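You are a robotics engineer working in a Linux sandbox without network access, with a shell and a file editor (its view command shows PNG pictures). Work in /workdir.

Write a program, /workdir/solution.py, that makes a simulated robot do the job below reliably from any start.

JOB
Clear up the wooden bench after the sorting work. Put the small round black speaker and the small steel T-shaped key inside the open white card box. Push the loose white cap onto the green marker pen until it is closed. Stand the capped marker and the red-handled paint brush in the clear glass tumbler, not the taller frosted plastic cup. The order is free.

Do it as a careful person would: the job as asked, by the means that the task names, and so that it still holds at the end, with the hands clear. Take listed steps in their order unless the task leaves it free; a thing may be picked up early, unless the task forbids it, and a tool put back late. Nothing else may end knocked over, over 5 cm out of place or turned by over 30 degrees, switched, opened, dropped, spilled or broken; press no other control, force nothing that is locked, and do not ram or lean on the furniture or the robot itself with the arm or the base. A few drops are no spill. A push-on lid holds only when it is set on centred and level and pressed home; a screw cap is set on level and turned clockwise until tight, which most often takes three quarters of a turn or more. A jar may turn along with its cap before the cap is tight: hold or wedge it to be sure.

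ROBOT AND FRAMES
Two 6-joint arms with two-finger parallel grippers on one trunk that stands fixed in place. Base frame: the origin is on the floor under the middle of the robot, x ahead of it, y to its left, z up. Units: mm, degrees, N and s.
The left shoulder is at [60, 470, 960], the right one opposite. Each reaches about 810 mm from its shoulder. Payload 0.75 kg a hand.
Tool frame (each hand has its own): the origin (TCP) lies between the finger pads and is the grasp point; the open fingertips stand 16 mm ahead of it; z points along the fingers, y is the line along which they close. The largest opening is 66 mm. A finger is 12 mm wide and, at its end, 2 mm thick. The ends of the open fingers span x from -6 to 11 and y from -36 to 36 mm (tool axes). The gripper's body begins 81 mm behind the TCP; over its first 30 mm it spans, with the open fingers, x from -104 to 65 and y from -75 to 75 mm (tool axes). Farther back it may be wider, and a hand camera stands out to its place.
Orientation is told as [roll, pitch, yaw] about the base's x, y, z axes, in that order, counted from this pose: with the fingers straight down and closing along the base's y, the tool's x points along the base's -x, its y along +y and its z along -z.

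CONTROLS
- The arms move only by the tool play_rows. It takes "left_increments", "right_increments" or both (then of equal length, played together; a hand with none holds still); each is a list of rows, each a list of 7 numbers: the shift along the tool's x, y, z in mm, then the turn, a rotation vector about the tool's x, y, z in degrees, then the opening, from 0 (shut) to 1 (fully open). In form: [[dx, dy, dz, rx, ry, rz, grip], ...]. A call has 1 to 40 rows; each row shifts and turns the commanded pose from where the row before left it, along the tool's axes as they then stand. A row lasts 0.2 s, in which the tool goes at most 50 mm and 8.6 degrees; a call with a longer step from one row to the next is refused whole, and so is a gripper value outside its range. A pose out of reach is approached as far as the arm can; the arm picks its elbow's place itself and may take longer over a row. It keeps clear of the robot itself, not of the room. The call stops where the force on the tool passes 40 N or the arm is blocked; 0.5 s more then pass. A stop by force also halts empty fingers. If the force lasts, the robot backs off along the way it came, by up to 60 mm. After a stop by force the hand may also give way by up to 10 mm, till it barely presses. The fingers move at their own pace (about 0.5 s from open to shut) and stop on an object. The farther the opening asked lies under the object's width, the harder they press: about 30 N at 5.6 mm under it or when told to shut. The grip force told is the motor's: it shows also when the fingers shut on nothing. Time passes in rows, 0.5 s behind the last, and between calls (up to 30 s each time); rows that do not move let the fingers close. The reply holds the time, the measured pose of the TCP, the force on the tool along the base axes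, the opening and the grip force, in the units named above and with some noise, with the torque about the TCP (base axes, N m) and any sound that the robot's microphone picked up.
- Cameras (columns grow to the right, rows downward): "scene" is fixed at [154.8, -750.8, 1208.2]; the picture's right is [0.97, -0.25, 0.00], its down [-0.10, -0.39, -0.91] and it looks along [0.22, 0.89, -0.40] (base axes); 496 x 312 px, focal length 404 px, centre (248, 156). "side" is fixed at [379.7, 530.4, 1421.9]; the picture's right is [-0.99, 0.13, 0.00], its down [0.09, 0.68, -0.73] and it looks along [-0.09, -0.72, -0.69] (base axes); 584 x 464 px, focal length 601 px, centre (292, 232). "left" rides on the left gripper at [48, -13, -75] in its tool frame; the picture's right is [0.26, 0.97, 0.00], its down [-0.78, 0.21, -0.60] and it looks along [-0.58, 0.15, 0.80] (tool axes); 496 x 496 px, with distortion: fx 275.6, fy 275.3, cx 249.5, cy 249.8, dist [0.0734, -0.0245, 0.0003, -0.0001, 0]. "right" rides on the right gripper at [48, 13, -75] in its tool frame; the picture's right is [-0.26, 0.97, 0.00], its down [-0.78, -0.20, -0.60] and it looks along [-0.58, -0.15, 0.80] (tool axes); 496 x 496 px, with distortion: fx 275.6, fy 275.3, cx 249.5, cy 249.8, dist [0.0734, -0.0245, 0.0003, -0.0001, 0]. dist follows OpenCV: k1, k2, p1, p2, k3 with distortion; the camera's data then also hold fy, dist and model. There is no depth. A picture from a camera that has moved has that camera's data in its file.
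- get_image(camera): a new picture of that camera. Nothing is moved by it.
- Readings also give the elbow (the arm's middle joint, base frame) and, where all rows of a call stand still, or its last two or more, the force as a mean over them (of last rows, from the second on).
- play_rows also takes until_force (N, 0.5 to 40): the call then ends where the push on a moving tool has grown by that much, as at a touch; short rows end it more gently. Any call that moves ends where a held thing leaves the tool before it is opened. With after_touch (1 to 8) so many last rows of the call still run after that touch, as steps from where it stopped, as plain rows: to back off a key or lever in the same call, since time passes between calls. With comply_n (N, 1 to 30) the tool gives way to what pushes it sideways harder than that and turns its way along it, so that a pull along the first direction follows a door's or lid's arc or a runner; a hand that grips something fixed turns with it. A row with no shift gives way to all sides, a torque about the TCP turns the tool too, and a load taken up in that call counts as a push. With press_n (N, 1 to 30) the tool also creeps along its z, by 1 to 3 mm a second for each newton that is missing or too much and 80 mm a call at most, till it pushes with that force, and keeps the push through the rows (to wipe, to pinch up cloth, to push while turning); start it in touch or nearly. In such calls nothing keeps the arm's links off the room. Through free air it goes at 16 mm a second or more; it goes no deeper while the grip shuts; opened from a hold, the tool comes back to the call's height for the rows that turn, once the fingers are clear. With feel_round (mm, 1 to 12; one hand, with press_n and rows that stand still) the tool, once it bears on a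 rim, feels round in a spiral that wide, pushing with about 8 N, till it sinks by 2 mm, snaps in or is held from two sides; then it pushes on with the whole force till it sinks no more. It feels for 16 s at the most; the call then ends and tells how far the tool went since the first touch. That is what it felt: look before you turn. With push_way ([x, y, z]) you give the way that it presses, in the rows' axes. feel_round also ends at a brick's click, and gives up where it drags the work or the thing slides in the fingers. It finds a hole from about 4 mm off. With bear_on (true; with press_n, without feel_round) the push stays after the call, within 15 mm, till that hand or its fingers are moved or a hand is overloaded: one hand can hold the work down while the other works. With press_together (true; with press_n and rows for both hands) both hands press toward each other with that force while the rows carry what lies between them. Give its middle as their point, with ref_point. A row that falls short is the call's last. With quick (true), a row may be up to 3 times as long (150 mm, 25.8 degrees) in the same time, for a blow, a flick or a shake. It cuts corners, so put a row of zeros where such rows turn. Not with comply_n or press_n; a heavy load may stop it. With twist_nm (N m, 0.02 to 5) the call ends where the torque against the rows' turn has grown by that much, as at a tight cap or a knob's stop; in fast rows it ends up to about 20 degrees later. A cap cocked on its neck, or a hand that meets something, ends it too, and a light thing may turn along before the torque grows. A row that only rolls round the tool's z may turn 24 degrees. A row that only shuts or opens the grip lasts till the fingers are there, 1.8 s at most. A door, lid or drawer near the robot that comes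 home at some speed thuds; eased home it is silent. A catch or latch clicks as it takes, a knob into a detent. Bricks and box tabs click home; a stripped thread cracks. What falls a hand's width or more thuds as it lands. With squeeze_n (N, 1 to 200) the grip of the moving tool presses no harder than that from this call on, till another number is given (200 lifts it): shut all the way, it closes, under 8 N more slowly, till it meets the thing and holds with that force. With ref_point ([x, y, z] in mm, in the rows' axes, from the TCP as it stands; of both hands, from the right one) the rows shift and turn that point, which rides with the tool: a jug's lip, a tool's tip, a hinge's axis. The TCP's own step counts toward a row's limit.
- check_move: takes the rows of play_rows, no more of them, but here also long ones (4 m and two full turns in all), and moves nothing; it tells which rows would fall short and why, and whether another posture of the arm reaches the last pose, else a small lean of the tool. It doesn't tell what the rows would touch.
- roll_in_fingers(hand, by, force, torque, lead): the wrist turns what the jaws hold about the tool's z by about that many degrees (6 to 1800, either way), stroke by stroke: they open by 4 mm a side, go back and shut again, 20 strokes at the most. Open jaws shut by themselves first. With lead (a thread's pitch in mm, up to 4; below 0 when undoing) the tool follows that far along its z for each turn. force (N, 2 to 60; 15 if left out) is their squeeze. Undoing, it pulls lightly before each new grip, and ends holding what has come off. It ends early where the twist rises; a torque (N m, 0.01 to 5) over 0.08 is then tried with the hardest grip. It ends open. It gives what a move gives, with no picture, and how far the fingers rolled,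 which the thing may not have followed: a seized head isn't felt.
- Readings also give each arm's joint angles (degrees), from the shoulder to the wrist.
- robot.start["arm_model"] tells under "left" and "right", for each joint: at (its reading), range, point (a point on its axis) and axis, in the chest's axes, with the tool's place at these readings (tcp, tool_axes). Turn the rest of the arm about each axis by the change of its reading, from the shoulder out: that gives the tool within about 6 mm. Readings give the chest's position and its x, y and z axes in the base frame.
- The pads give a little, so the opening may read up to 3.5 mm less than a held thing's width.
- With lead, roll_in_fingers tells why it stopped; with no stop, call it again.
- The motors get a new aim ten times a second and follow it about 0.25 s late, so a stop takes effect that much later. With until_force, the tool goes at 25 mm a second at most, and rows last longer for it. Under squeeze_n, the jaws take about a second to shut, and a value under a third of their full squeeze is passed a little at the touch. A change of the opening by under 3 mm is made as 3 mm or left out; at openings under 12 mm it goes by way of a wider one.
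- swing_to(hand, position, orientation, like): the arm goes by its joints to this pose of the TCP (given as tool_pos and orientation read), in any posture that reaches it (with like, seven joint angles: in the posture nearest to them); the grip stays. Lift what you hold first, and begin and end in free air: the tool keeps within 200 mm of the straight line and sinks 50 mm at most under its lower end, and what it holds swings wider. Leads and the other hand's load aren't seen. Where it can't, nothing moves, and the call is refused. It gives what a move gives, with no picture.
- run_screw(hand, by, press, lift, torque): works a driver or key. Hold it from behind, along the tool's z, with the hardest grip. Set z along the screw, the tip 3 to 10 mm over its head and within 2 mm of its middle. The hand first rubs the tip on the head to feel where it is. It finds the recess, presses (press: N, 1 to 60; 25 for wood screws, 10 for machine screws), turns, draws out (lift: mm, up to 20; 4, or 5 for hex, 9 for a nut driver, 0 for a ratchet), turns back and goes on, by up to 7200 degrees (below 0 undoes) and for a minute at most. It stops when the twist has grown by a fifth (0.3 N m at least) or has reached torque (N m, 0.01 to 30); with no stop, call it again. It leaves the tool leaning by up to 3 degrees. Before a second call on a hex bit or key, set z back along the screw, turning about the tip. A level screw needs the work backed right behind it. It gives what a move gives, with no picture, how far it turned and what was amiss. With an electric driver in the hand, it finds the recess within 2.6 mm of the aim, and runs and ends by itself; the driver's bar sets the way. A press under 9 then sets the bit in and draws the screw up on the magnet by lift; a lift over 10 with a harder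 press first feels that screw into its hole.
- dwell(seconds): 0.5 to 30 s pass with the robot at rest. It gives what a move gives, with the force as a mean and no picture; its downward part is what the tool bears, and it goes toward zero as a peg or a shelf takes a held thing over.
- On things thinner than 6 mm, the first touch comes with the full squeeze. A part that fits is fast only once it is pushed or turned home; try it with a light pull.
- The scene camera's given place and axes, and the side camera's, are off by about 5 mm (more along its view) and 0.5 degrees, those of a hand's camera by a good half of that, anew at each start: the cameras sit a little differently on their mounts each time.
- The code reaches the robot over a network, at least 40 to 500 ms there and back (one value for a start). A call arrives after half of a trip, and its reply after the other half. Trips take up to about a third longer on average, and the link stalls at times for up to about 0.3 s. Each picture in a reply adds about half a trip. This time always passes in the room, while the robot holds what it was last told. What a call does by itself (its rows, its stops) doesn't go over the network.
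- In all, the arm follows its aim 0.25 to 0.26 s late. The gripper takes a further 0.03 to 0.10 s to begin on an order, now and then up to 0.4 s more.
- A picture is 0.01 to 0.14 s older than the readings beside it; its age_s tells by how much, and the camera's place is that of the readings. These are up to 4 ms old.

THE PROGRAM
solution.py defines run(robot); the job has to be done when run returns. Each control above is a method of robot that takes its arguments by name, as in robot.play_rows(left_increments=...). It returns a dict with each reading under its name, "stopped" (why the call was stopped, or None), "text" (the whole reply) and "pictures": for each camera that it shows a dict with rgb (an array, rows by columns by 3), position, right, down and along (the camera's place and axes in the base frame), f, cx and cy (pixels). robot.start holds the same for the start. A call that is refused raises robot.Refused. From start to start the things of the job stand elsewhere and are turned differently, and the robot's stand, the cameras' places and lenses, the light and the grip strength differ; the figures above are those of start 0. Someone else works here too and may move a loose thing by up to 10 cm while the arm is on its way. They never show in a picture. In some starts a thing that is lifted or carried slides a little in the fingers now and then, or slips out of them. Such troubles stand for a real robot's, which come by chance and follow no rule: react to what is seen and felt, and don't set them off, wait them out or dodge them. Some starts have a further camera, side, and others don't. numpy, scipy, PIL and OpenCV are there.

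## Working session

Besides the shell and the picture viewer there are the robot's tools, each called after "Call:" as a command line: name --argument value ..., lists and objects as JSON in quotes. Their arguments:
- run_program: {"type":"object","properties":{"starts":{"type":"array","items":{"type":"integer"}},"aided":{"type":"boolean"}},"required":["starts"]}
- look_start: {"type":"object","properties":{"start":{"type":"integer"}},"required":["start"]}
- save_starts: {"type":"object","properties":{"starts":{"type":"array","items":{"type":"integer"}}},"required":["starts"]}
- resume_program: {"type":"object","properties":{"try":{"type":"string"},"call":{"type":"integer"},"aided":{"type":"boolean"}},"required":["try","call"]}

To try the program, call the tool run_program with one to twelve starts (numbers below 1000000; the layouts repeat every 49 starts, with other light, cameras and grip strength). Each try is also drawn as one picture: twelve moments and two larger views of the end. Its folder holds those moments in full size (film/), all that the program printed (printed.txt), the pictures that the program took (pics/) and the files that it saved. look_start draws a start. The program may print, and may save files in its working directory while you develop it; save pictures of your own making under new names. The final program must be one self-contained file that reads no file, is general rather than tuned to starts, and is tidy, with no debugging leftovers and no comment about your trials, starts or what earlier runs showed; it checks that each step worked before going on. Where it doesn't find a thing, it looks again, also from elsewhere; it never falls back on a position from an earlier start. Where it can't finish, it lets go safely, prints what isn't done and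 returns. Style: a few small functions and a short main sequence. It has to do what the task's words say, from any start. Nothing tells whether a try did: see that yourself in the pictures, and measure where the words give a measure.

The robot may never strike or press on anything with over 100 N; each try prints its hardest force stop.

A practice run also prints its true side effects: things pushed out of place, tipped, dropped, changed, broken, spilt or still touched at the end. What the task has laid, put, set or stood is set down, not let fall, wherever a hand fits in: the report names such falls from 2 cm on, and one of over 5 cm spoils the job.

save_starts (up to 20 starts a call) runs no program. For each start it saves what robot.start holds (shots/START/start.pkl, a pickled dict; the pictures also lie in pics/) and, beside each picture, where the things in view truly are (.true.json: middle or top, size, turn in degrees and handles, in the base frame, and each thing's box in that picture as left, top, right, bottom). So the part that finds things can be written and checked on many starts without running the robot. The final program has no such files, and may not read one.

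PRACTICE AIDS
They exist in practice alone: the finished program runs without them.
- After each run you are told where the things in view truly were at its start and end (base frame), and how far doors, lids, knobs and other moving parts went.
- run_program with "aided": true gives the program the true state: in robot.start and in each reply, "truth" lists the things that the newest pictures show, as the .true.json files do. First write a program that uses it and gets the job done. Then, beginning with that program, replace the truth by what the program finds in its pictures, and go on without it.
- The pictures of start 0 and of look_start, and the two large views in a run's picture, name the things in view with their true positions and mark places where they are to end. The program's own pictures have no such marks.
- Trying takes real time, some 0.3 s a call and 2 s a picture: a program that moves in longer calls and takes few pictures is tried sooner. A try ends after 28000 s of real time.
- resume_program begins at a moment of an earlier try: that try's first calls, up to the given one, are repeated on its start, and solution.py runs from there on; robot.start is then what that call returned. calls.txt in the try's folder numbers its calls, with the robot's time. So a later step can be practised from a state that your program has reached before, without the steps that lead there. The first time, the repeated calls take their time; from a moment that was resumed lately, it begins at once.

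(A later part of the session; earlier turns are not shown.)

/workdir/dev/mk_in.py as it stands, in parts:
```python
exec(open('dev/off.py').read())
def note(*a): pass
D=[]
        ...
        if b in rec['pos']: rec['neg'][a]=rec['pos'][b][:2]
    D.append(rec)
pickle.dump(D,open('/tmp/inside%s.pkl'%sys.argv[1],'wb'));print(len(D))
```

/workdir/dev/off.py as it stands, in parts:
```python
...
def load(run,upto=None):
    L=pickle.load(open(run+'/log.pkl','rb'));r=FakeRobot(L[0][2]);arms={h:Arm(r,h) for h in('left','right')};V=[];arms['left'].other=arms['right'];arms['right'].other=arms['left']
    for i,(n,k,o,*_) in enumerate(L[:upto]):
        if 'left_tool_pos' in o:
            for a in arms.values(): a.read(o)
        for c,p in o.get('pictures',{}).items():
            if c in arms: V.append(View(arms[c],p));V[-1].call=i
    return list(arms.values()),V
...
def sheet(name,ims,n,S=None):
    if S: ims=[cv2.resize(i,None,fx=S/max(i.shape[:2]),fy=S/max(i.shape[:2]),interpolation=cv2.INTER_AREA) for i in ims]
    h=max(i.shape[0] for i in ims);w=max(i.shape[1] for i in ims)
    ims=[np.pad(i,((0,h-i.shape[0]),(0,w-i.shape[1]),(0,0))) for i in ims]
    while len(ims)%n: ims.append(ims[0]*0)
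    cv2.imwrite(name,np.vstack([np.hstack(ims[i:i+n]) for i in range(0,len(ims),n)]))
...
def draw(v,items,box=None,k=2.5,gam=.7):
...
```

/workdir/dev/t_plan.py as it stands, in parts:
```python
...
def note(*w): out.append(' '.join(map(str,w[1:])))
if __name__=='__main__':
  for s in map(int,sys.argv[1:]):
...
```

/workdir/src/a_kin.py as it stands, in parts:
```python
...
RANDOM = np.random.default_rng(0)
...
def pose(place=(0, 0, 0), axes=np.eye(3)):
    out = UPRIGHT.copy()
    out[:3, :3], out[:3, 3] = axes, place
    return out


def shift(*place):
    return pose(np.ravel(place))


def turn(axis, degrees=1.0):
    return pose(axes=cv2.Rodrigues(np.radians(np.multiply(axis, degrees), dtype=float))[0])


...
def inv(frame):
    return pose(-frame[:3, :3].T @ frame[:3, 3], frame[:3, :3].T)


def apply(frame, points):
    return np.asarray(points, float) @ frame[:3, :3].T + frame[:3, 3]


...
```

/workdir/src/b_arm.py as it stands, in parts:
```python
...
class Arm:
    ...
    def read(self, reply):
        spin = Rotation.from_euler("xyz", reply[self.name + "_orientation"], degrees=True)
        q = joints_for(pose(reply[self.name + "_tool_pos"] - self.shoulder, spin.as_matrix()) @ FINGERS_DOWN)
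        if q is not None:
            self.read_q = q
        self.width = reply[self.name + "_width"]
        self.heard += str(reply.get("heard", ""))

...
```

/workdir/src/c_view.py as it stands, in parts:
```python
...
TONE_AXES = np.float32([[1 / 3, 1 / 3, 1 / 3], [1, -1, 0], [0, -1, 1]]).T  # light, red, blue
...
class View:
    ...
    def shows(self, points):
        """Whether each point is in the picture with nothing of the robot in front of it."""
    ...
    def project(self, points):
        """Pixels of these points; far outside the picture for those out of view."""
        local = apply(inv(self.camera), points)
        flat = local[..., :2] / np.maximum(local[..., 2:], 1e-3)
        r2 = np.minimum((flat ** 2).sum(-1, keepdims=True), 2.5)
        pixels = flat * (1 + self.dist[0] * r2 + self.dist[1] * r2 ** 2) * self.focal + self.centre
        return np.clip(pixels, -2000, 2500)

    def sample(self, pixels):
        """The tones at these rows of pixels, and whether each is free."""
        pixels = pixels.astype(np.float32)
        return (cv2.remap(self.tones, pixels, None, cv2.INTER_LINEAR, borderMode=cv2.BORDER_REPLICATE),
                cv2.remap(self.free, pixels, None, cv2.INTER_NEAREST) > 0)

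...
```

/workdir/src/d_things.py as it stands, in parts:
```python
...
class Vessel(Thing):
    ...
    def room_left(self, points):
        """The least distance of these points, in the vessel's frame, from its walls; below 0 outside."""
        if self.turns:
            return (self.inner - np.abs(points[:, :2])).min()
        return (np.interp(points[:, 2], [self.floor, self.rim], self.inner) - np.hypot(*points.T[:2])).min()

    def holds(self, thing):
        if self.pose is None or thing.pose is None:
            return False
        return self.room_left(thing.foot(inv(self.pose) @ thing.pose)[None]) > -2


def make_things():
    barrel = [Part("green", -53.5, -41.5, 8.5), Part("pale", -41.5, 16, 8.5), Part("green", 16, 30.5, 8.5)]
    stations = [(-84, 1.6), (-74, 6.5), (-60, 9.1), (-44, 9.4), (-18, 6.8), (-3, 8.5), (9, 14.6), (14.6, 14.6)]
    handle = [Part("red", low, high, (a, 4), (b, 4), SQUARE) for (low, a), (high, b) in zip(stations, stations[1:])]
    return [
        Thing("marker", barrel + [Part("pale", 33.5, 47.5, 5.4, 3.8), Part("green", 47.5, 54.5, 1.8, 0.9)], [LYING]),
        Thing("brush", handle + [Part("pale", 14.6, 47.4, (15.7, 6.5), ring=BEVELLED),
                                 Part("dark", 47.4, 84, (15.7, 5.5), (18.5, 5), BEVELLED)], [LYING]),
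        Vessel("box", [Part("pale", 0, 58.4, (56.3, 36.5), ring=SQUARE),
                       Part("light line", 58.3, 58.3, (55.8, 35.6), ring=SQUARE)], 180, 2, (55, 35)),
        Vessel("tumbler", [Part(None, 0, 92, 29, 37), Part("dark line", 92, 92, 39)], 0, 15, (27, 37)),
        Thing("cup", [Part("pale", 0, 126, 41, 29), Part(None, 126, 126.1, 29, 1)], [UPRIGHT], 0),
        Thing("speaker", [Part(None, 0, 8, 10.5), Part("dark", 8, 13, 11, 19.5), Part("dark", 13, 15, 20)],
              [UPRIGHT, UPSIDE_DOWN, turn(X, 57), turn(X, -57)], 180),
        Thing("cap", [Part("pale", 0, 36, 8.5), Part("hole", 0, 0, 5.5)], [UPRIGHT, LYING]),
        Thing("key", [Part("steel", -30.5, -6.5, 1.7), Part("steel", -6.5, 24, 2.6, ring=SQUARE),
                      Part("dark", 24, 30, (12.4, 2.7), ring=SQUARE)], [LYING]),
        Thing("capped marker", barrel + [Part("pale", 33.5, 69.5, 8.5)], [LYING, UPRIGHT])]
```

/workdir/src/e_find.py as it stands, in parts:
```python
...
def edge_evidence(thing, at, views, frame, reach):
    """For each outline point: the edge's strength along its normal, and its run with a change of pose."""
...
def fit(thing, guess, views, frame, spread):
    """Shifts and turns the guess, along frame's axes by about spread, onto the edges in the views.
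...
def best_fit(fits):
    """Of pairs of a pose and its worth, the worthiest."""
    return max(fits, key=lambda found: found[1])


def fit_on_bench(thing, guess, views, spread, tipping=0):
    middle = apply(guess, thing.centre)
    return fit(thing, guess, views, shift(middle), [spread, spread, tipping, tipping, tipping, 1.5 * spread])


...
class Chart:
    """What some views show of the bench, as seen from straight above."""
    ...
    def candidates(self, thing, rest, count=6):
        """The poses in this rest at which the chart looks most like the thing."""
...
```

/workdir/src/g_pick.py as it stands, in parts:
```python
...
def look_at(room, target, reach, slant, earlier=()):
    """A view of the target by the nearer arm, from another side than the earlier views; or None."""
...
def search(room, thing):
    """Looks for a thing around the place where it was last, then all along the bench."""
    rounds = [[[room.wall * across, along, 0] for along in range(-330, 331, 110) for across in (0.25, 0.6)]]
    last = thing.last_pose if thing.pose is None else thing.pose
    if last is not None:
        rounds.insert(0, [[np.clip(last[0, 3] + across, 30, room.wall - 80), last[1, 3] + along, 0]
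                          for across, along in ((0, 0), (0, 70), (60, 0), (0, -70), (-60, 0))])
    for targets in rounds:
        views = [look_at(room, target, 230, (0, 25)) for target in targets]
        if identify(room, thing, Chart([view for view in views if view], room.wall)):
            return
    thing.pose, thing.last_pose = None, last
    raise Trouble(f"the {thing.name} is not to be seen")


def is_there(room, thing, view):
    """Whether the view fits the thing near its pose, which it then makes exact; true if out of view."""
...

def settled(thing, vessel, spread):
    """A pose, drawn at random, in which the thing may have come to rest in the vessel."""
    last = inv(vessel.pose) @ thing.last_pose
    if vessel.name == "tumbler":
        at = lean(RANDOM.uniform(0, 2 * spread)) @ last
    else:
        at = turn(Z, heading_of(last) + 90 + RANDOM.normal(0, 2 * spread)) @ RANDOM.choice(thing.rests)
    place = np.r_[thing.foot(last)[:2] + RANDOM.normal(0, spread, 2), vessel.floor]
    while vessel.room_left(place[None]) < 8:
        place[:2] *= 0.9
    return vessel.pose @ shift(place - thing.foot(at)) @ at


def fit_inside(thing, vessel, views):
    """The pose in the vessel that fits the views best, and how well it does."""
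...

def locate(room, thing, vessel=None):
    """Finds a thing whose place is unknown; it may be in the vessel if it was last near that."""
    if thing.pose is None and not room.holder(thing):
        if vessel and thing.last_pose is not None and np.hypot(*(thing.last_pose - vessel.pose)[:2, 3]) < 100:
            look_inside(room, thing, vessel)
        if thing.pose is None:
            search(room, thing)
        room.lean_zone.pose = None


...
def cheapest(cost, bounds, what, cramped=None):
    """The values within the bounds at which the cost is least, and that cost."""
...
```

```bash
cd /workdir; export OMP_NUM_THREADS=1; rm /tmp/inside?.pkl; mkdir -p /tmp/ins; python3 - <<'E'
s=open('dev/mk_in.py').read()
s=s.replace("    D.append(rec)\npickle.dump(D,open('/tmp/inside%s.pkl'%sys.argv[1],'wb'));print(len(D))\n","""    for v in V.values(): v.tones=None
    pickle.dump(rec,open('/tmp/ins/%s.pkl'%rec['run'],'wb'))
""")
open('dev/mk_in.py','w').write(s)
E
python3 dev/mk_in.py 0 & python3 dev/mk_in.py 1; wait; du -sh /tmp/ins; ls /tmp/ins | wc -l
cat > dev/t_in2.py <<'E'
exec(open('dev/off.py').read())
def note(*a): pass
if os.environ.get('PATCH'): exec(open(os.environ['PATCH']).read())
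TH={t.name.replace(' ','_'):t for t in make_things()}
def cases(name,files=None):
    th=TH[name];ve=TH['box' if name in('key','speaker') else 'tumbler']
    for f in files or sorted(glob.glob('/tmp/ins/*.pkl')):
        rec=pickle.load(open(f,'rb'))
        for kind in('pos','neg'):
            if name not in rec[kind]: continue
            views,ve.pose=rec[kind][name][:2]
            for v in views: v.tones=cv2.GaussianBlur(np.log(v.rgb+np.float32(12))@TONE_AXES,(0,0),.7)
            foot=rec['pos'][name][2] if name in rec['pos'] else np.zeros(3)
            at=turn(Z,RANDOM.uniform(0,360))@(th.rests[0] if ve.name=='box' else turn(Y,9))
            th.last_pose=ve.pose@shift(np.r_[foot[:2]*.7,ve.floor]-th.foot(at))@at
            yield rec['run'],kind,th,ve,views
def per_ink(th,at,views):
    rows,runs,inks,seen=edge_evidence(th,at,views,at,3)
    if not len(inks): return {}
    rows=np.vstack(rows);m=rows[:,4:9].max(1)
    return {k:(round(float((m[inks==k]>.22).mean()),2),round(float(np.percentile(m[inks==k],30)),2)) for k in sorted(set(map(str,inks)))}
if __name__=='__main__' and len(sys.argv)>1:
    name=sys.argv[1];R=dict(pos=[],neg=[]);out=[]
    for run,kind,th,ve,views in cases(name):
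        vs=views[-1:] if ve.name=='box' else views[:2]
        if kind=='pos' and ve.name=='box':
            at,su=best_fit([fit_inside(th,ve,vs)]+[(setattr(th,'last_pose',shift(th.last_pose[:3,3])@turn(Z,90)@shift(-th.last_pose[:3,3])@th.last_pose),fit_inside(th,ve,vs))[1] for _ in range(3 if name=='key' else 0)])
        else: at,su=fit_inside(th,ve,vs)
        R[kind].append(su);out.append((run,kind,at,su,per_ink(th,at,vs)))
    pickle.dump(out,open('/tmp/res_%s%s.pkl'%(name,os.environ.get('TAG','')),'wb'))
    for k in R: print(name,k,np.sort(R[k]).round(2))
E
cat > /tmp/p3.py <<'E'
_es=edge_strength
def edge_strength(ink,tones): return _es('pale' if ink=='steel' else ink,tones)
E
(timeout 450 python3 dev/t_in2.py key > /tmp/k0 2>&1 & TAG=p PATCH=/tmp/p3.py timeout 450 python3 dev/t_in2.py key > /tmp/k1 2>&1; wait); cat /tmp/k0 /tmp/k1
```

```text
moved runs/028_start163 capped_marker
moved runs/028_start163 brush
moved runs/034_start187 brush
moved runs/028_start164 capped_marker
moved runs/033_start172 brush
496M	/tmp/ins
46
key pos [0.47 0.53 0.6  0.6  0.62 0.63 0.66 0.67 0.69 0.69 0.69 0.7  0.71 0.71 0.72 0.72 0.73 0.73 0.73 0.73 0.73 0.73 0.74 0.74 0.74 0.75 0.75 0.75 0.76 0.76 0.76 0.77 0.77 0.78 0.78 0.8  0.8  0.81 0.81
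 0.82 0.83 0.86 0.88 0.88 0.91 0.94]
key neg [0.   0.21 0.31 0.31 0.33 0.35 0.37 0.38 0.39 0.39 0.39 0.4  0.41 0.45 0.46 0.46 0.46 0.47 0.48 0.5  0.5  0.5  0.51 0.52 0.52 0.52 0.53 0.54 0.55 0.58 0.59 0.6  0.62 0.64 0.67 0.67 0.67 0.69 0.7
 0.71 0.71 0.76 0.79 0.79 0.83 0.87]
key pos [0.4  0.42 0.44 0.45 0.46 0.51 0.54 0.56 0.57 0.58 0.58 0.61 0.64 0.65 0.65 0.65 0.65 0.66 0.66 0.67 0.67 0.69 0.69 0.7  0.71 0.71 0.73 0.74 0.74 0.74 0.74 0.75 0.76 0.76 0.76 0.77 0.77 0.78 0.78
 0.79 0.8  0.8  0.81 0.89 0.91 0.91]
key neg [0.   0.13 0.15 0.19 0.21 0.23 0.23 0.27 0.28 0.29 0.3  0.32 0.33 0.33 0.33 0.35 0.36 0.36 0.37 0.38 0.38 0.4  0.4  0.4  0.41 0.42 0.43 0.44 0.44 0.44 0.44 0.45 0.46 0.48 0.51 0.54 0.54 0.55 0.56
 0.57 0.57 0.58 0.62 0.62 0.62 0.64]
```

```bash
cd /workdir; export OMP_NUM_THREADS=1; cat > dev/t_in3.py <<'E'
import sys
A=sys.argv[1:];sys.argv=sys.argv[:1];exec(open('dev/t_in2.py').read())
name=A[0];res={(r[0],r[1]):r for r in pickle.load(open('/tmp/res_%s%s.pkl'%(name,os.environ.get('TAG','')),'rb'))}
for k in('pos','neg'):
    for ink in sorted({i for r in res.values() for i in r[4]}):
        print(k,ink,'p30',np.sort([r[4].get(ink,(0,0))[1] for r in res.values() if r[1]==k]))
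pick=sorted([r for r in res.values() if r[1]=='pos'],key=lambda r:r[3])[:int(A[1])]+sorted([r for r in res.values() if r[1]=='neg'],key=lambda r:-r[3])[:int(A[2])]
ims=[]
for r in pick:
    for run,kind,th,ve,views in cases(name,['/tmp/ins/%s.pkl'%r[0]]):
        if kind!=r[1]: continue
        for v in views[-1:] if ve.name=='box' else views[:2]:
            try: im=cv2.resize(draw(v,[(th,r[2],(0,255,0))],70 if ve.name=='box' else None,2.5,1),(330,330))
            except ValueError: continue
            cv2.putText(im,'%s %s %.2f'%(run,kind,r[3]),(3,15),0,.5,(0,0,255),2);ims.append(im)
sheet('v/p.png',ims,4)
E
python3 dev/t_in3.py key 8 8
```

```text
pos dark p30 [0.2  0.21 0.21 0.22 0.24 0.26 0.27 0.28 0.28 0.32 0.32 0.34 0.37 0.37 0.38 0.41 0.41 0.42 0.43 0.43 0.44 0.46 0.46 0.46 0.47 0.47 0.5  0.52 0.53 0.54 0.59 0.62 0.63 0.64 0.64 0.66 0.66 0.66 0.66
 0.67 0.68 0.69 0.69 0.71 0.73 0.73]
pos steel p30 [0.08 0.08 0.16 0.17 0.2  0.26 0.27 0.29 0.35 0.35 0.36 0.36 0.38 0.39 0.39 0.4  0.4  0.4  0.41 0.41 0.42 0.43 0.44 0.44 0.44 0.45 0.46 0.46 0.46 0.47 0.48 0.49 0.5  0.5  0.5  0.51 0.51 0.52 0.52
 0.53 0.53 0.53 0.54 0.55 0.57 0.57]
neg dark p30 [-0.1  -0.06 -0.04 -0.03  0.    0.    0.    0.    0.02  0.04  0.04  0.06  0.07  0.09  0.09  0.1   0.12  0.12  0.13  0.13  0.15  0.17  0.18  0.18  0.18  0.2   0.21  0.23  0.24  0.24  0.25  0.25  0.26
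  0.26  0.26  0.26  0.28  0.28  0.29  0.3   0.32  0.33  0.34  0.34  0.36  0.41]
neg steel p30 [-0.1  -0.1  -0.1  -0.1  -0.1  -0.1  -0.09 -0.08 -0.07 -0.03 -0.03 -0.02  0.    0.08  0.1   0.13  0.13  0.13  0.16  0.16  0.2   0.2   0.22  0.22  0.22  0.22  0.23  0.24  0.26  0.27  0.27  0.27  0.28
  0.28  0.29  0.29  0.29  0.3   0.3   0.33  0.34  0.34  0.37  0.37  0.39  0.4 ]
```

View /workdir/v/p.png

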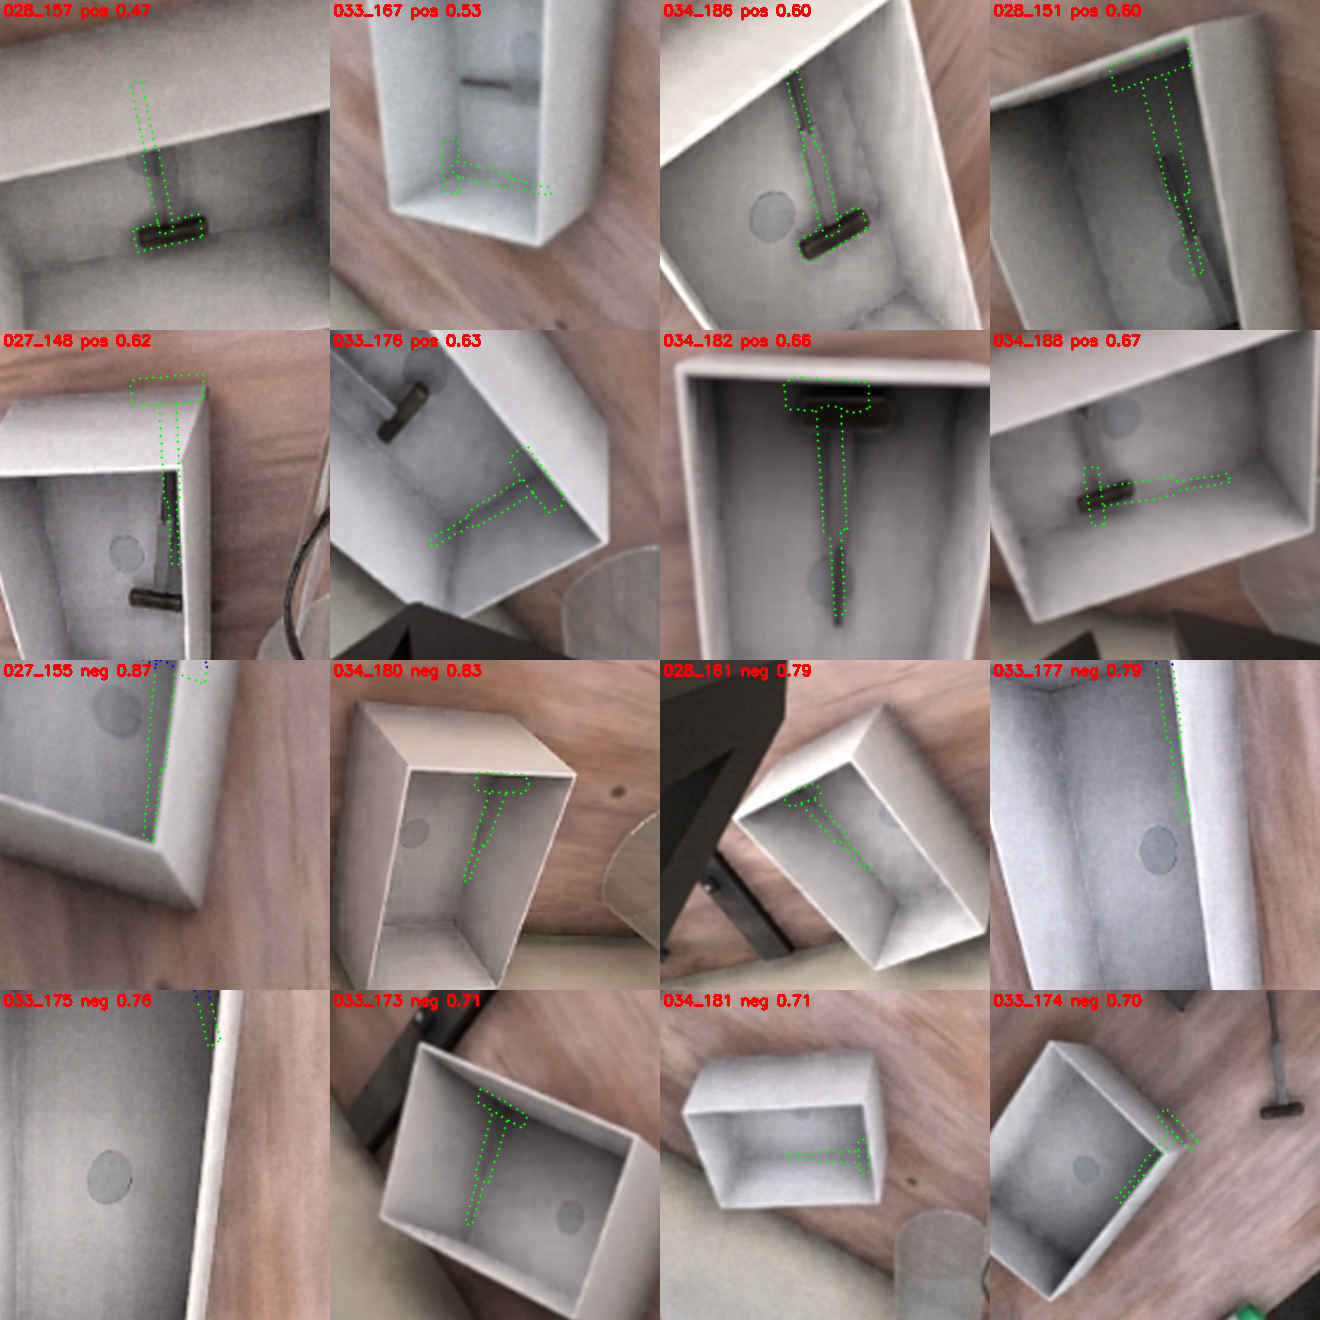

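```bash
cd /workdir; export OMP_NUM_THREADS=1; cat > dev/t_in4.py <<'E'
import sys
A=sys.argv[1:];sys.argv=sys.argv[:1];exec(open('dev/t_in2.py').read())
def floor_map(v,ve,h,k=1):
    g=np.stack(np.meshgrid(np.arange(-62,62.1,k),np.arange(-42,42.1,k),[ve.floor+h],indexing='ij'),-1)[:,:,0]
    t,free=v.sample(v.project(apply(ve.pose,g)));eye=apply(inv(ve.pose),v.eye)
    cross=g+(eye-g)*(ve.rim-g[...,2:])/(eye[2]-g[...,2:])
    seen=free&(np.abs(cross[...,:2])<ve.inner-1.5).all(-1)&(np.abs(g[...,:2])<ve.inner+6).all(-1)
    return g,t[...,0],seen
ims=[];R=dict(pos=[],neg=[])
for run,kind,th,ve,views in cases('key'):
    for v in views[-1:] if kind=='pos' else views:
        g,l,seen=floor_map(v,ve,3)
        if seen.sum()<500: continue
        se=cv2.getStructuringElement(cv2.MORPH_ELLIPSE,(15,15))
        m=np.where(seen,l,0).astype('f4')
        bh=np.where(seen,cv2.morphologyEx(m,cv2.MORPH_BLACKHAT,se),0)
        sc=cv2.GaussianBlur(bh,(0,0),1.5).max();R[kind].append((round(float(sc),2),run,seen.mean().round(2)))
        im=np.hstack([np.clip(np.exp(l)-12,0,255)*(.4+.6*seen),np.clip(bh*200,0,255)]).astype('u1')
        im=cv2.cvtColor(cv2.resize(im,None,fx=1.6,fy=1.6),8);cv2.putText(im,'%s %s %.2f'%(run,kind,sc),(3,15),0,.5,(0,0,255),2);ims.append((kind,sc,im))
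for k in R: print(k,np.sort([r[0] for r in R[k]]))
sheet('v/p.png',[i[2] for i in sorted([i for i in ims if i[0]=='pos'],key=lambda i:i[1])[:15]+sorted([i for i in ims if i[0]=='neg'],key=lambda i:-i[1])[:5]],5)
E
python3 dev/t_in4.py
```

```text
pos [0.32 0.42 0.48 0.53 0.67 0.67 0.68 0.68 0.69 0.74 0.74 0.74 0.75 0.76 0.76 0.76 0.77 0.77 0.78 0.78 0.79 0.79 0.79 0.79 0.8  0.8  0.81 0.81 0.82 0.82 0.82 0.84 0.85 0.86 0.86 0.87 0.88 0.89 0.91
 0.94 0.95 0.96 0.97 0.97 0.97 1.01]
neg [0.05 0.06 0.08 0.1  0.11 0.11 0.12 0.12 0.13 0.13 0.13 0.13 0.14 0.14 0.14 0.14 0.14 0.14 0.14 0.14 0.14 0.14 0.15 0.15 0.15 0.15 0.16 0.16 0.16 0.16 0.16 0.16 0.16 0.17 0.17 0.17 0.17 0.17 0.17
 0.17 0.17 0.18 0.18 0.18 0.18 0.18 0.19 0.19 0.19 0.19 0.19 0.19 0.19 0.19 0.19 0.19 0.19 0.2  0.2  0.2  0.2  0.21 0.21 0.21 0.22 0.22 0.22 0.22 0.22 0.22 0.23 0.23 0.23 0.23 0.24 0.24 0.24 0.24
 0.24 0.25 0.25 0.25 0.26 0.26 0.26 0.27 0.27 0.27 0.27 0.28 0.28 0.28 0.28 0.28 0.28 0.28 0.29 0.29 0.31 0.31 0.31 0.31 0.31 0.32 0.32 0.33 0.33 0.33 0.34 0.34 0.34 0.34 0.35 0.35 0.36 0.38 0.39
 0.39 0.39 0.39 0.4  0.41 0.41 0.41 0.42 0.43 0.44 0.44 0.44 0.45 0.51 0.52 0.54 0.54 0.59 0.61 0.64 0.64]
```

View /workdir/v/p.png

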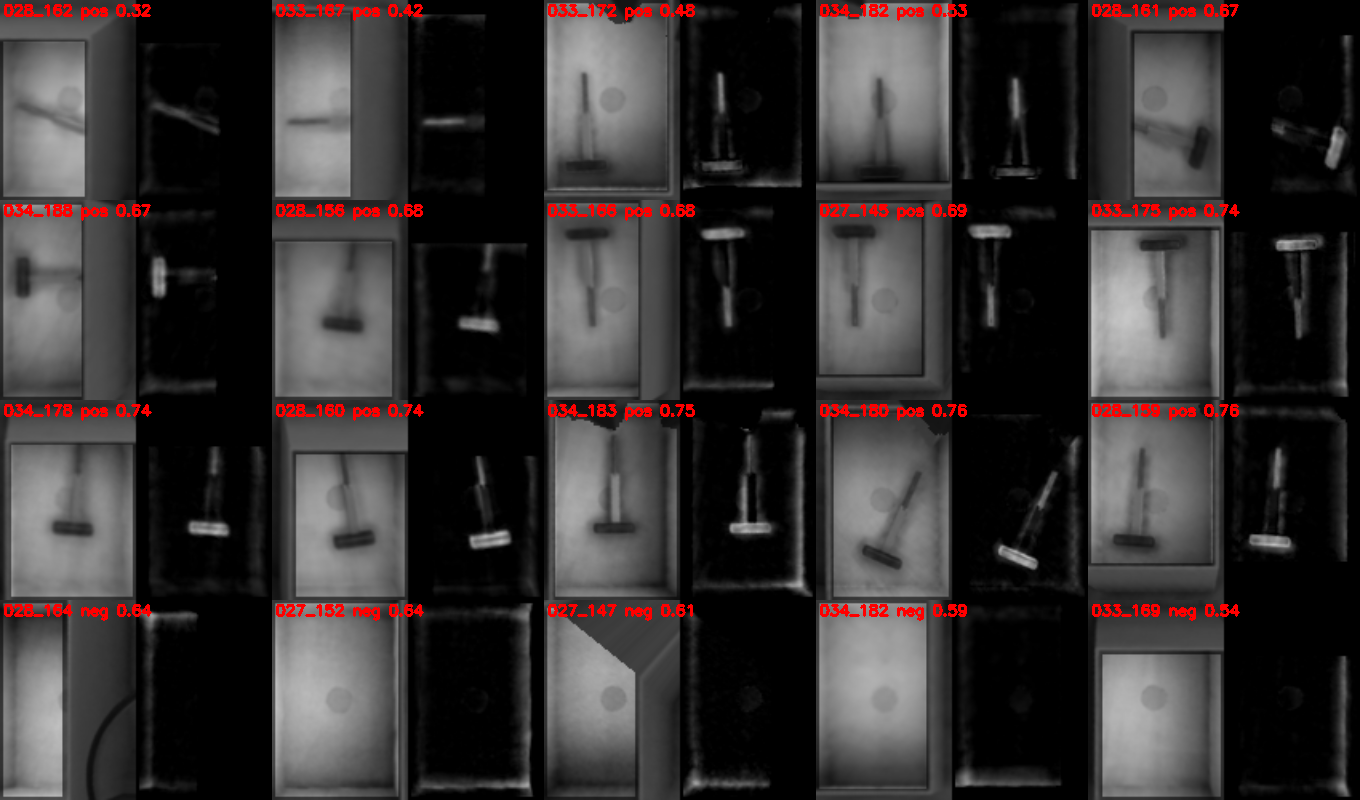

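```bash
cd /workdir; export OMP_NUM_THREADS=1; cat > dev/t_in5.py <<'E'
import sys
A=sys.argv[1:];sys.argv=sys.argv[:1];exec(open('dev/t_in2.py').read())
R=dict(pos=[],neg=[])
for run,kind,th,ve,views in cases(A[0]):
    for v in views[-1:] if kind=='pos' else views[:1]:
        ch=Chart([v],306);best=(0,0,0)
        for rest in th.rests:
            for at,lk in ch.candidates(th,rest):
                th.pose=at
                if ve.room_left(apply(inv(ve.pose)@at,th.samples))>-6 and lk>best[0]: best=(lk,fit_on_bench(th,shift(0,0,2)@at,[v],3)[1],run)
        R[kind].append(best)
for k in R: print(k,' '.join('%.2f/%.2f'%r[:2] for r in sorted(R[k],key=lambda r:r[0])))
E
(timeout 500 python3 dev/t_in5.py key > /tmp/k0 2>&1; timeout 300 python3 dev/t_in2.py speaker >> /tmp/k0 2>&1 ) & (timeout 560 python3 dev/t_in2.py brush > /tmp/k1 2>&1); wait; cat /tmp/k0 /tmp/k1
```

```text
pos 0.00/0.00 0.00/0.00 0.26/0.06 0.26/0.36 0.27/0.14 0.28/0.49 0.28/0.61 0.28/0.28 0.30/0.23 0.31/0.52 0.33/0.43 0.34/0.42 0.35/0.56 0.35/0.48 0.35/0.36 0.36/0.22 0.37/0.64 0.37/0.74 0.37/0.67 0.37/0.62 0.38/0.63 0.38/0.72 0.39/0.77 0.39/0.66 0.39/0.61 0.41/0.68 0.41/0.67 0.42/0.64 0.42/0.56 0.42/0.59 0.43/0.47 0.44/0.64 0.44/0.81 0.44/0.56 0.44/0.60 0.46/0.83 0.47/0.58 0.47/0.81 0.48/0.75 0.48/0.57 0.48/0.63 0.49/0.35 0.50/0.63 0.50/0.57 0.50/0.53 0.53/0.45
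neg 0.00/0.00 0.00/0.00 0.00/0.00 0.00/0.00 0.00/0.00 0.00/0.00 0.00/0.00 0.00/0.00 0.00/0.00 0.00/0.00 0.00/0.00 0.00/0.00 0.00/0.00 0.00/0.00 0.00/0.00 0.00/0.00 0.00/0.00 0.00/0.00 0.00/0.00 0.00/0.00 0.00/0.00 0.00/0.00 0.00/0.00 0.00/0.00 0.00/0.00 0.00/0.00 0.00/0.00 0.00/0.00 0.00/0.00 0.00/0.00 0.00/0.00 0.00/0.00 0.00/0.00 0.00/0.00 0.21/0.28 0.24/0.50 0.25/0.44 0.26/0.30 0.28/0.17 0.28/0.45 0.29/0.44 0.30/0.29 0.32/0.38 0.35/0.24 0.39/0.32 0.45/0.35
speaker pos [0.76 0.81 0.83 0.83 0.86 0.86 0.88 0.88 0.89 0.9  0.93 0.93 0.93 0.94 0.94 0.96 0.96 0.96 0.96 0.97 0.97 0.97 0.97 0.97 0.98 0.98 0.98 0.98 0.99 1.   1.   1.   1.   1.   1.   1.   1.   1.   1.
 1.   1.   1.   1.   1.   1.   1.  ]
speaker neg [0.38 0.47 0.48 0.5  0.52 0.55 0.56 0.58 0.59 0.59 0.59 0.6  0.6  0.6  0.61 0.63 0.63 0.64 0.65 0.65 0.66 0.66 0.67 0.67 0.67 0.68 0.69 0.69 0.69 0.69 0.7  0.71 0.72 0.72 0.72 0.73 0.74 0.76 0.76
 0.77 0.81 0.82 0.82 0.83 0.91 0.94]
brush pos [0.21 0.26 0.26 0.27 0.28 0.32 0.33 0.33 0.34 0.34 0.35 0.37 0.37 0.37 0.38 0.4  0.4  0.41 0.41 0.43 0.44 0.45 0.47 0.48 0.49 0.5  0.52 0.53 0.59 0.6  0.61 0.63 0.65 0.67 0.67 0.68 0.72 0.73 0.83
 0.87 0.89 0.91]
brush neg [0.13 0.13 0.14 0.14 0.15 0.16 0.16 0.17 0.17 0.17 0.18 0.18 0.19 0.19 0.19 0.19 0.19 0.19 0.2  0.2  0.2  0.2  0.2  0.21 0.21 0.21 0.22 0.22 0.23 0.23 0.23 0.24 0.24 0.25 0.26 0.26 0.27 0.28 0.28
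 0.29 0.3  0.3  0.3  0.36]
```

```bash
cd /workdir; export OMP_NUM_THREADS=1; python3 dev/t_in3.py speaker 4 4; cp v/p.png v/p1.png; python3 dev/t_in3.py brush 6 2
```

```text
pos dark p30 [0.55 0.55 0.59 0.62 0.62 0.62 0.63 0.63 0.63 0.64 0.64 0.64 0.64 0.65 0.65 0.65 0.65 0.65 0.65 0.65 0.65 0.66 0.67 0.67 0.68 0.68 0.68 0.68 0.68 0.69 0.69 0.69 0.7  0.7  0.71 0.71 0.72 0.72 0.72
 0.72 0.72 0.73 0.74 0.74 0.75 0.76]
neg dark p30 [-0.05 -0.05  0.01  0.05  0.05  0.07  0.11  0.11  0.11  0.14  0.14  0.15  0.15  0.17  0.17  0.18  0.19  0.19  0.2   0.22  0.22  0.23  0.24  0.24  0.25  0.25  0.26  0.26  0.27  0.28  0.28  0.28  0.29
  0.29  0.3   0.31  0.31  0.32  0.34  0.34  0.35  0.4   0.44  0.44  0.44  0.5 ]
pos dark p30 [-0.1  -0.09 -0.07 -0.06 -0.02 -0.02  0.    0.    0.01  0.01  0.01  0.02  0.02  0.02  0.02  0.04  0.05  0.06  0.07  0.07  0.08  0.14  0.2   0.2   0.21  0.36  0.48  0.57  0.69  0.76  0.78  0.79  0.79
  0.8   0.82  0.82  0.83  0.84  0.85  0.85  0.85  0.86]
pos pale p30 [-0.1  -0.1  -0.1  -0.1  -0.07 -0.05 -0.02 -0.01 -0.01  0.    0.    0.    0.04  0.05  0.07  0.08  0.1   0.1   0.11  0.12  0.13  0.14  0.14  0.15  0.16  0.17  0.2   0.21  0.22  0.32  0.34  0.37  0.38
  0.39  0.4   0.41  0.44  0.48  0.49  0.49  0.62  0.66]
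pos red p30 [-0.    0.    0.01  0.02  0.02  0.02  0.02  0.03  0.03  0.03  0.04  0.04  0.04  0.06  0.06  0.06  0.06  0.06  0.06  0.07  0.07  0.08  0.08  0.21  0.22  0.24  0.27  0.27  0.33  0.35  0.43  0.49  0.57
  0.58  0.58  0.6   0.62  0.67  0.68  0.72  0.72  0.74]
neg dark p30 [-0.1  -0.03 -0.03 -0.03 -0.02 -0.02 -0.02 -0.02 -0.02 -0.01 -0.01 -0.01 -0.01 -0.01 -0.    0.    0.    0.    0.   -0.    0.01  0.01  0.01  0.01  0.01  0.01  0.01  0.02  0.02  0.02  0.03  0.03  0.03
  0.03  0.03  0.03  0.04  0.04  0.05  0.06  0.08  0.08  0.1   0.11]
neg pale p30 [-0.1  -0.1  -0.1  -0.1  -0.1  -0.1  -0.1  -0.1  -0.1  -0.1  -0.1  -0.1  -0.1  -0.1  -0.1  -0.1  -0.1  -0.1  -0.1  -0.1  -0.1  -0.1  -0.1  -0.1  -0.09 -0.09 -0.09 -0.09 -0.08 -0.07 -0.06 -0.05 -0.05
 -0.04 -0.04 -0.03 -0.01 -0.01 -0.01 -0.   -0.    0.06  0.06  0.1 ]
neg red p30 [-0.01 -0.   -0.   -0.   -0.    0.   -0.   -0.    0.01  0.01  0.01  0.01  0.01  0.01  0.01  0.01  0.01  0.01  0.01  0.02  0.02  0.02  0.02  0.02  0.02  0.02  0.02  0.02  0.02  0.02  0.03  0.03  0.03
  0.03  0.03  0.03  0.03  0.04  0.04  0.04  0.04  0.05  0.06  0.06]
```

View /workdir/v/p.png

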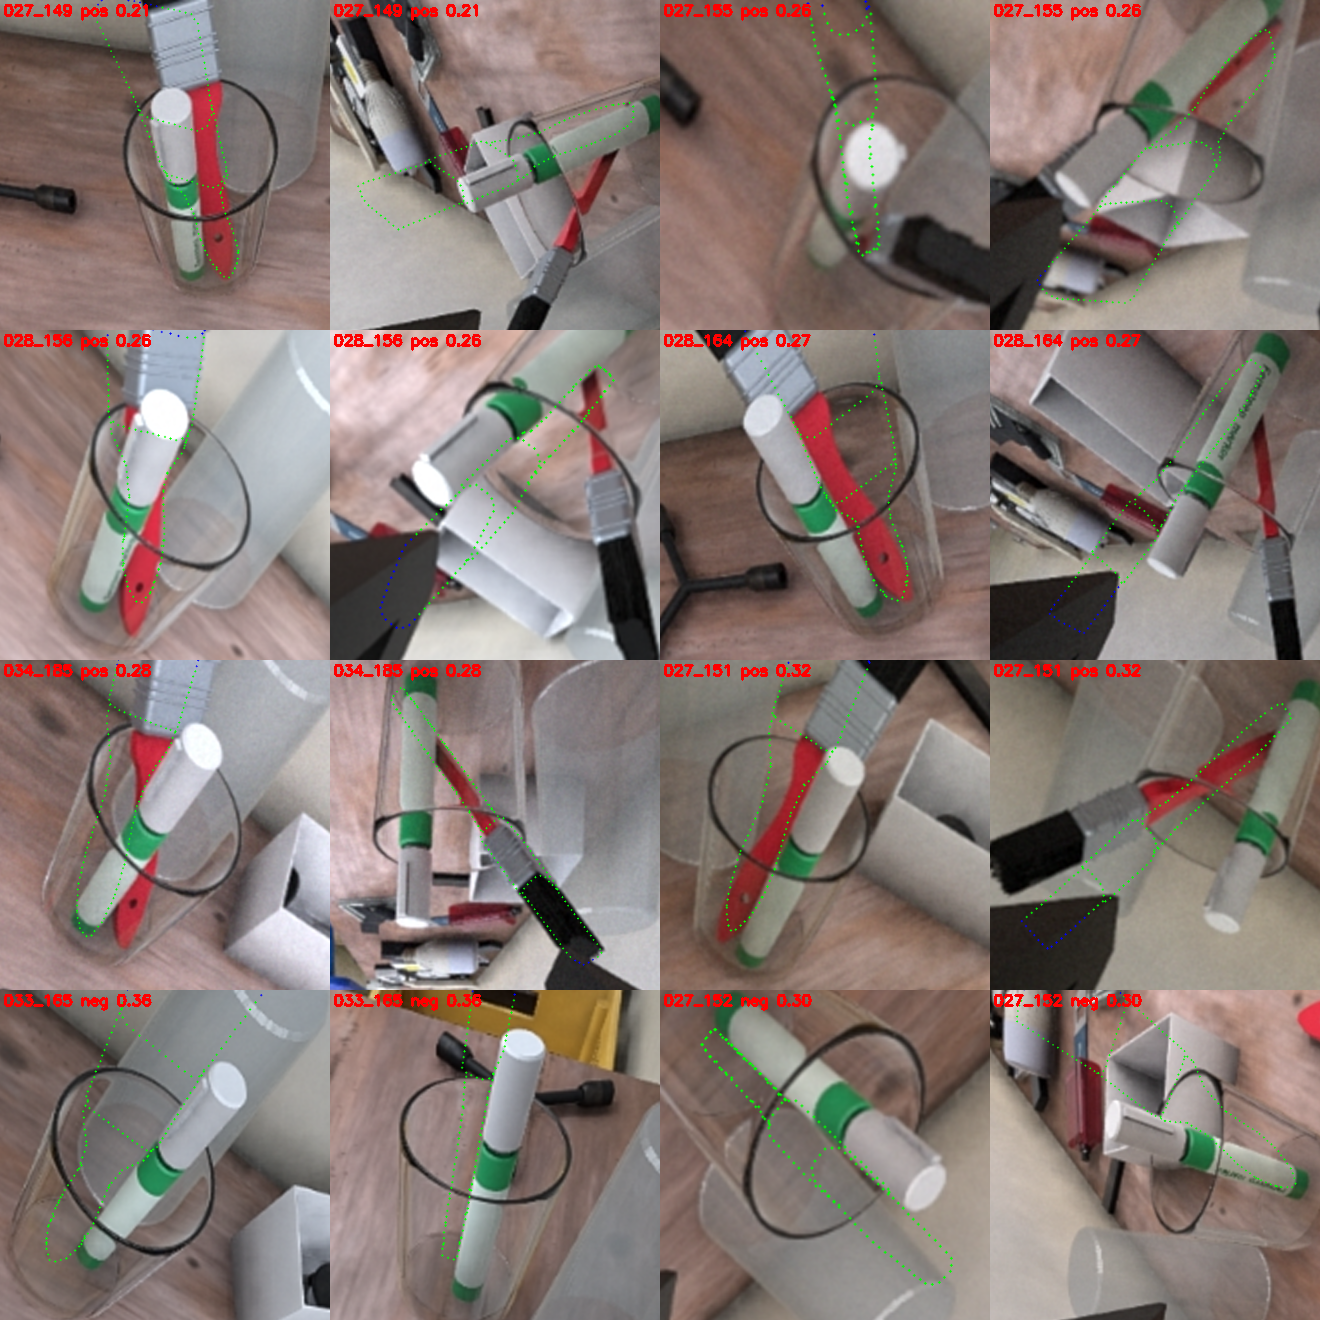

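```bash
cd /workdir; export OMP_NUM_THREADS=1; python3 - <<'E'
f='src/g_pick.py';s=open(f).read()
a=s.index('def settled(');b=s.index('def locate(')
new='''def lying_in(room, thing, views):
    """Poses on the box's floor at which the views look like the thing."""
    chart = Chart(views, room.wall)
    return [shift(0, 0, room["box"].floor) @ at for rest in thing.rests for at, _ in chart.candidates(thing, rest)]


def leaning_in(room, thing, views):
    """Poses in the tumbler that put the thing's red or green parts where the views show that colour."""
    floor = room["tumbler"].pose @ shift(0, 0, room["tumbler"].floor)
    parts = [part for part in thing.parts if part.ink in ("red", "green")]
    axis, sign = np.vstack([np.linspace(*part.rings.mean(1), 4) for part in parts]), 1 - 2 * (parts[0].ink == "green")

    def leaning(x, y, *tilt):
        return floor @ shift(x, y, 0) @ turn([*tilt, 0]) @ shift(0, 0, -thing.points[:, 2].min())

    def cost(values):
        reds = [view.sample(view.project(apply(leaning(*values), [axis])))[0][..., 1] for view in views]
        return -100 * np.clip(sign * np.array(reds), 0, 0.7).mean()

    bounds = [(-25, 25), (-25, 25), (-40, 40), (-40, 40)]
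    found = [leaning(*cheapest(cost, bounds, f"make out the {thing.name}")[0]) for _ in range(3)]
    return [at @ turn(Z, spin) for at in found for spin in range(0, 180, 30)]


def boldness(thing, at, views):
    """How strongly, from 0 to 1, most of the outline of the thing's dark, red and green parts shows."""
    rows, _, inks, _ = edge_evidence(thing, at, views, at, 1)
    telling = np.isin(inks, ("dark", "red", "green"))
    return np.percentile(np.vstack(rows)[telling].max(1), 30) if telling.sum() > 12 else 0


def fit_inside(thing, vessel, guesses, views):
    """Of the guesses in the vessel, the one that fits the views most boldly, and how boldly."""
    fits = [(None, 0)]
    for at in guesses:
        if vessel.takes(thing, at):
            for _ in range(2):
                at = fit(thing, at, views, at @ shift(thing.centre), [3, 3, 3, 5, 5, 10])[0]
            fits.append((at, boldness(thing, at, views) * vessel.takes(thing, at)))
    return best_fit(fits)


def look_inside(room, thing, vessel):
    """Looks into the vessel from several sides till the thing is made out there."""
    guess, count, slant, least = ((leaning_in, 2, (28, 48), 0.25) if vessel.name == "tumbler"
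                                  else (lying_in, 1, (0, 25), 0.5))
    views = []
    for _ in range(5):
        view = look_at(room, vessel.middle, 130, slant, views)
        if view and is_there(room, vessel, view):
            views.append(view)
            if len(views) >= count:
                at, bold = fit_inside(thing, vessel, guess(room, thing, views[-count:]), views[-count:])
                note("inside", thing.name, round(bold, 2), bold and thing.foot(inv(vessel.pose) @ at).round())
                if bold > least:
                    thing.pose = at
                    return


'''
open(f,'w').write(s[:a]+new+s[b:])
f='src/d_things.py';s=open(f).read()
old=s[s.index('    def holds(self'):s.index('\n\ndef make_things')]
s=s.replace(old,'''    def takes(self, thing, at):
        """Whether the thing, in this pose, has its foot in the vessel."""
        return self.room_left(thing.foot(inv(self.pose) @ at)[None]) > -2

    def holds(self, thing):
        return self.pose is not None and thing.pose is not None and self.takes(thing, thing.pose)
''')
open(f,'w').write(s)
f='dev/t_in2.py';s=open(f).read()
s=s[:s.index("if __name__")]+'''class Rm(dict): wall=306
if __name__=='__main__' and len(sys.argv)>1:
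  for name in sys.argv[1:]:
    R=dict(pos=[],neg=[]);out=[];t0=time.time()
    for run,kind,th,ve,views in cases(name,sorted(glob.glob('/tmp/ins/*.pkl'))[::int(os.environ.get('STEP',1))]):
        vs=views[-1:] if ve.name=='box' else views[:2]
        at,su=fit_inside(th,ve,(lying_in if ve.name=='box' else leaning_in)(Rm(TH),th,vs),vs)
        R[kind].append(su)
        if at is not None: out.append((run,kind,at,su,per_ink(th,at,vs)))
    pickle.dump(out,open('/tmp/res_%s%s.pkl'%(name,os.environ.get('TAG','')),'wb'))
    for k in R: print(name,k,np.sort(R[k]).round(2),flush=True)
    print(round((time.time()-t0)/len(R['pos'])/2,1),'s each')
'''
open(f,'w').write(s)
E
(timeout 560 python3 dev/t_in2.py key speaker > /tmp/k0 2>&1 & timeout 560 python3 dev/t_in2.py brush > /tmp/k1 2>&1; wait); cat /tmp/k0 /tmp/k1
```

```text
key pos [0.02 0.1  0.11 0.13 0.16 0.16 0.17 0.18 0.23 0.27 0.27 0.29 0.29 0.31 0.32 0.32 0.36 0.36 0.36 0.39 0.4  0.4  0.42 0.43 0.44 0.44 0.45 0.48 0.52 0.52 0.54 0.54 0.54 0.61 0.63 0.63 0.64 0.66 0.69
 0.71 0.71 0.71 0.72 0.73 0.73 0.74]
key neg [0.   0.   0.   0.   0.   0.   0.   0.   0.   0.   0.   0.   0.   0.   0.   0.   0.   0.   0.   0.   0.   0.   0.   0.   0.   0.   0.   0.   0.   0.   0.   0.   0.   0.06 0.1  0.17 0.17 0.17 0.19
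 0.2  0.24 0.24 0.25 0.33 0.34 0.35]
0.7 s each
speaker pos [0.2  0.38 0.39 0.44 0.49 0.53 0.61 0.61 0.62 0.62 0.63 0.64 0.65 0.65 0.66 0.66 0.66 0.66 0.66 0.66 0.67 0.67 0.67 0.68 0.68 0.68 0.68 0.69 0.69 0.7  0.7  0.7  0.7  0.7  0.7  0.71 0.71 0.71 0.71
 0.71 0.71 0.71 0.72 0.72 0.75 0.76]
speaker neg [0.   0.   0.   0.   0.   0.   0.   0.05 0.17 0.17 0.17 0.18 0.18 0.19 0.2  0.2  0.2  0.2  0.2  0.21 0.21 0.22 0.22 0.23 0.23 0.24 0.24 0.24 0.25 0.25 0.26 0.27 0.28 0.31 0.31 0.33 0.33 0.33 0.34
 0.34 0.35 0.36 0.37 0.38 0.4  0.56]
0.9 s each
brush pos [0.02 0.03 0.03 0.06 0.06 0.07 0.08 0.16 0.19 0.26 0.4  0.42 0.47 0.51 0.53 0.57 0.6  0.62 0.62 0.62 0.64 0.64 0.65 0.66 0.66 0.66 0.67 0.67 0.68 0.69 0.69 0.7  0.7  0.7  0.7  0.71 0.72 0.73 0.74
 0.74 0.76 0.76]
brush neg [0.   0.   0.   0.   0.   0.   0.   0.   0.   0.   0.   0.   0.   0.   0.   0.   0.   0.   0.   0.   0.   0.   0.   0.   0.   0.   0.   0.   0.   0.   0.   0.   0.   0.   0.   0.   0.   0.   0.01
 0.01 0.01 0.02 0.03 0.04]
1.5 s each
```

```bash
cd /workdir; export OMP_NUM_THREADS=1; python3 dev/t_in3.py key 16 0; cp v/p.png v/p1.png; python3 dev/t_in3.py speaker 6 2 >/dev/null; cp v/p.png v/p2.png; python3 dev/t_in3.py brush 8 0 > /dev/null
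```

```text
pos dark p30 [0.02 0.1  0.11 0.13 0.16 0.16 0.17 0.18 0.23 0.27 0.27 0.29 0.29 0.31 0.32 0.32 0.36 0.36 0.36 0.39 0.4  0.4  0.42 0.43 0.44 0.44 0.45 0.48 0.52 0.52 0.54 0.54 0.54 0.61 0.63 0.63 0.64 0.66 0.69
 0.71 0.71 0.71 0.72 0.73 0.73 0.74]
pos steel p30 [-0.03  0.04  0.07  0.23  0.24  0.28  0.29  0.31  0.31  0.31  0.32  0.35  0.35  0.35  0.36  0.36  0.36  0.37  0.39  0.4   0.4   0.4   0.4   0.41  0.41  0.43  0.43  0.43  0.43  0.45  0.45  0.45  0.46
  0.47  0.49  0.49  0.49  0.49  0.5   0.51  0.53  0.54  0.56  0.56  0.58  0.67]
neg dark p30 [0.06 0.1  0.17 0.17 0.17 0.19 0.2  0.24 0.24 0.25 0.33 0.34 0.35]
neg steel p30 [0.32 0.33 0.34 0.36 0.37 0.38 0.44 0.44 0.46 0.47 0.47 0.48 0.51]
```

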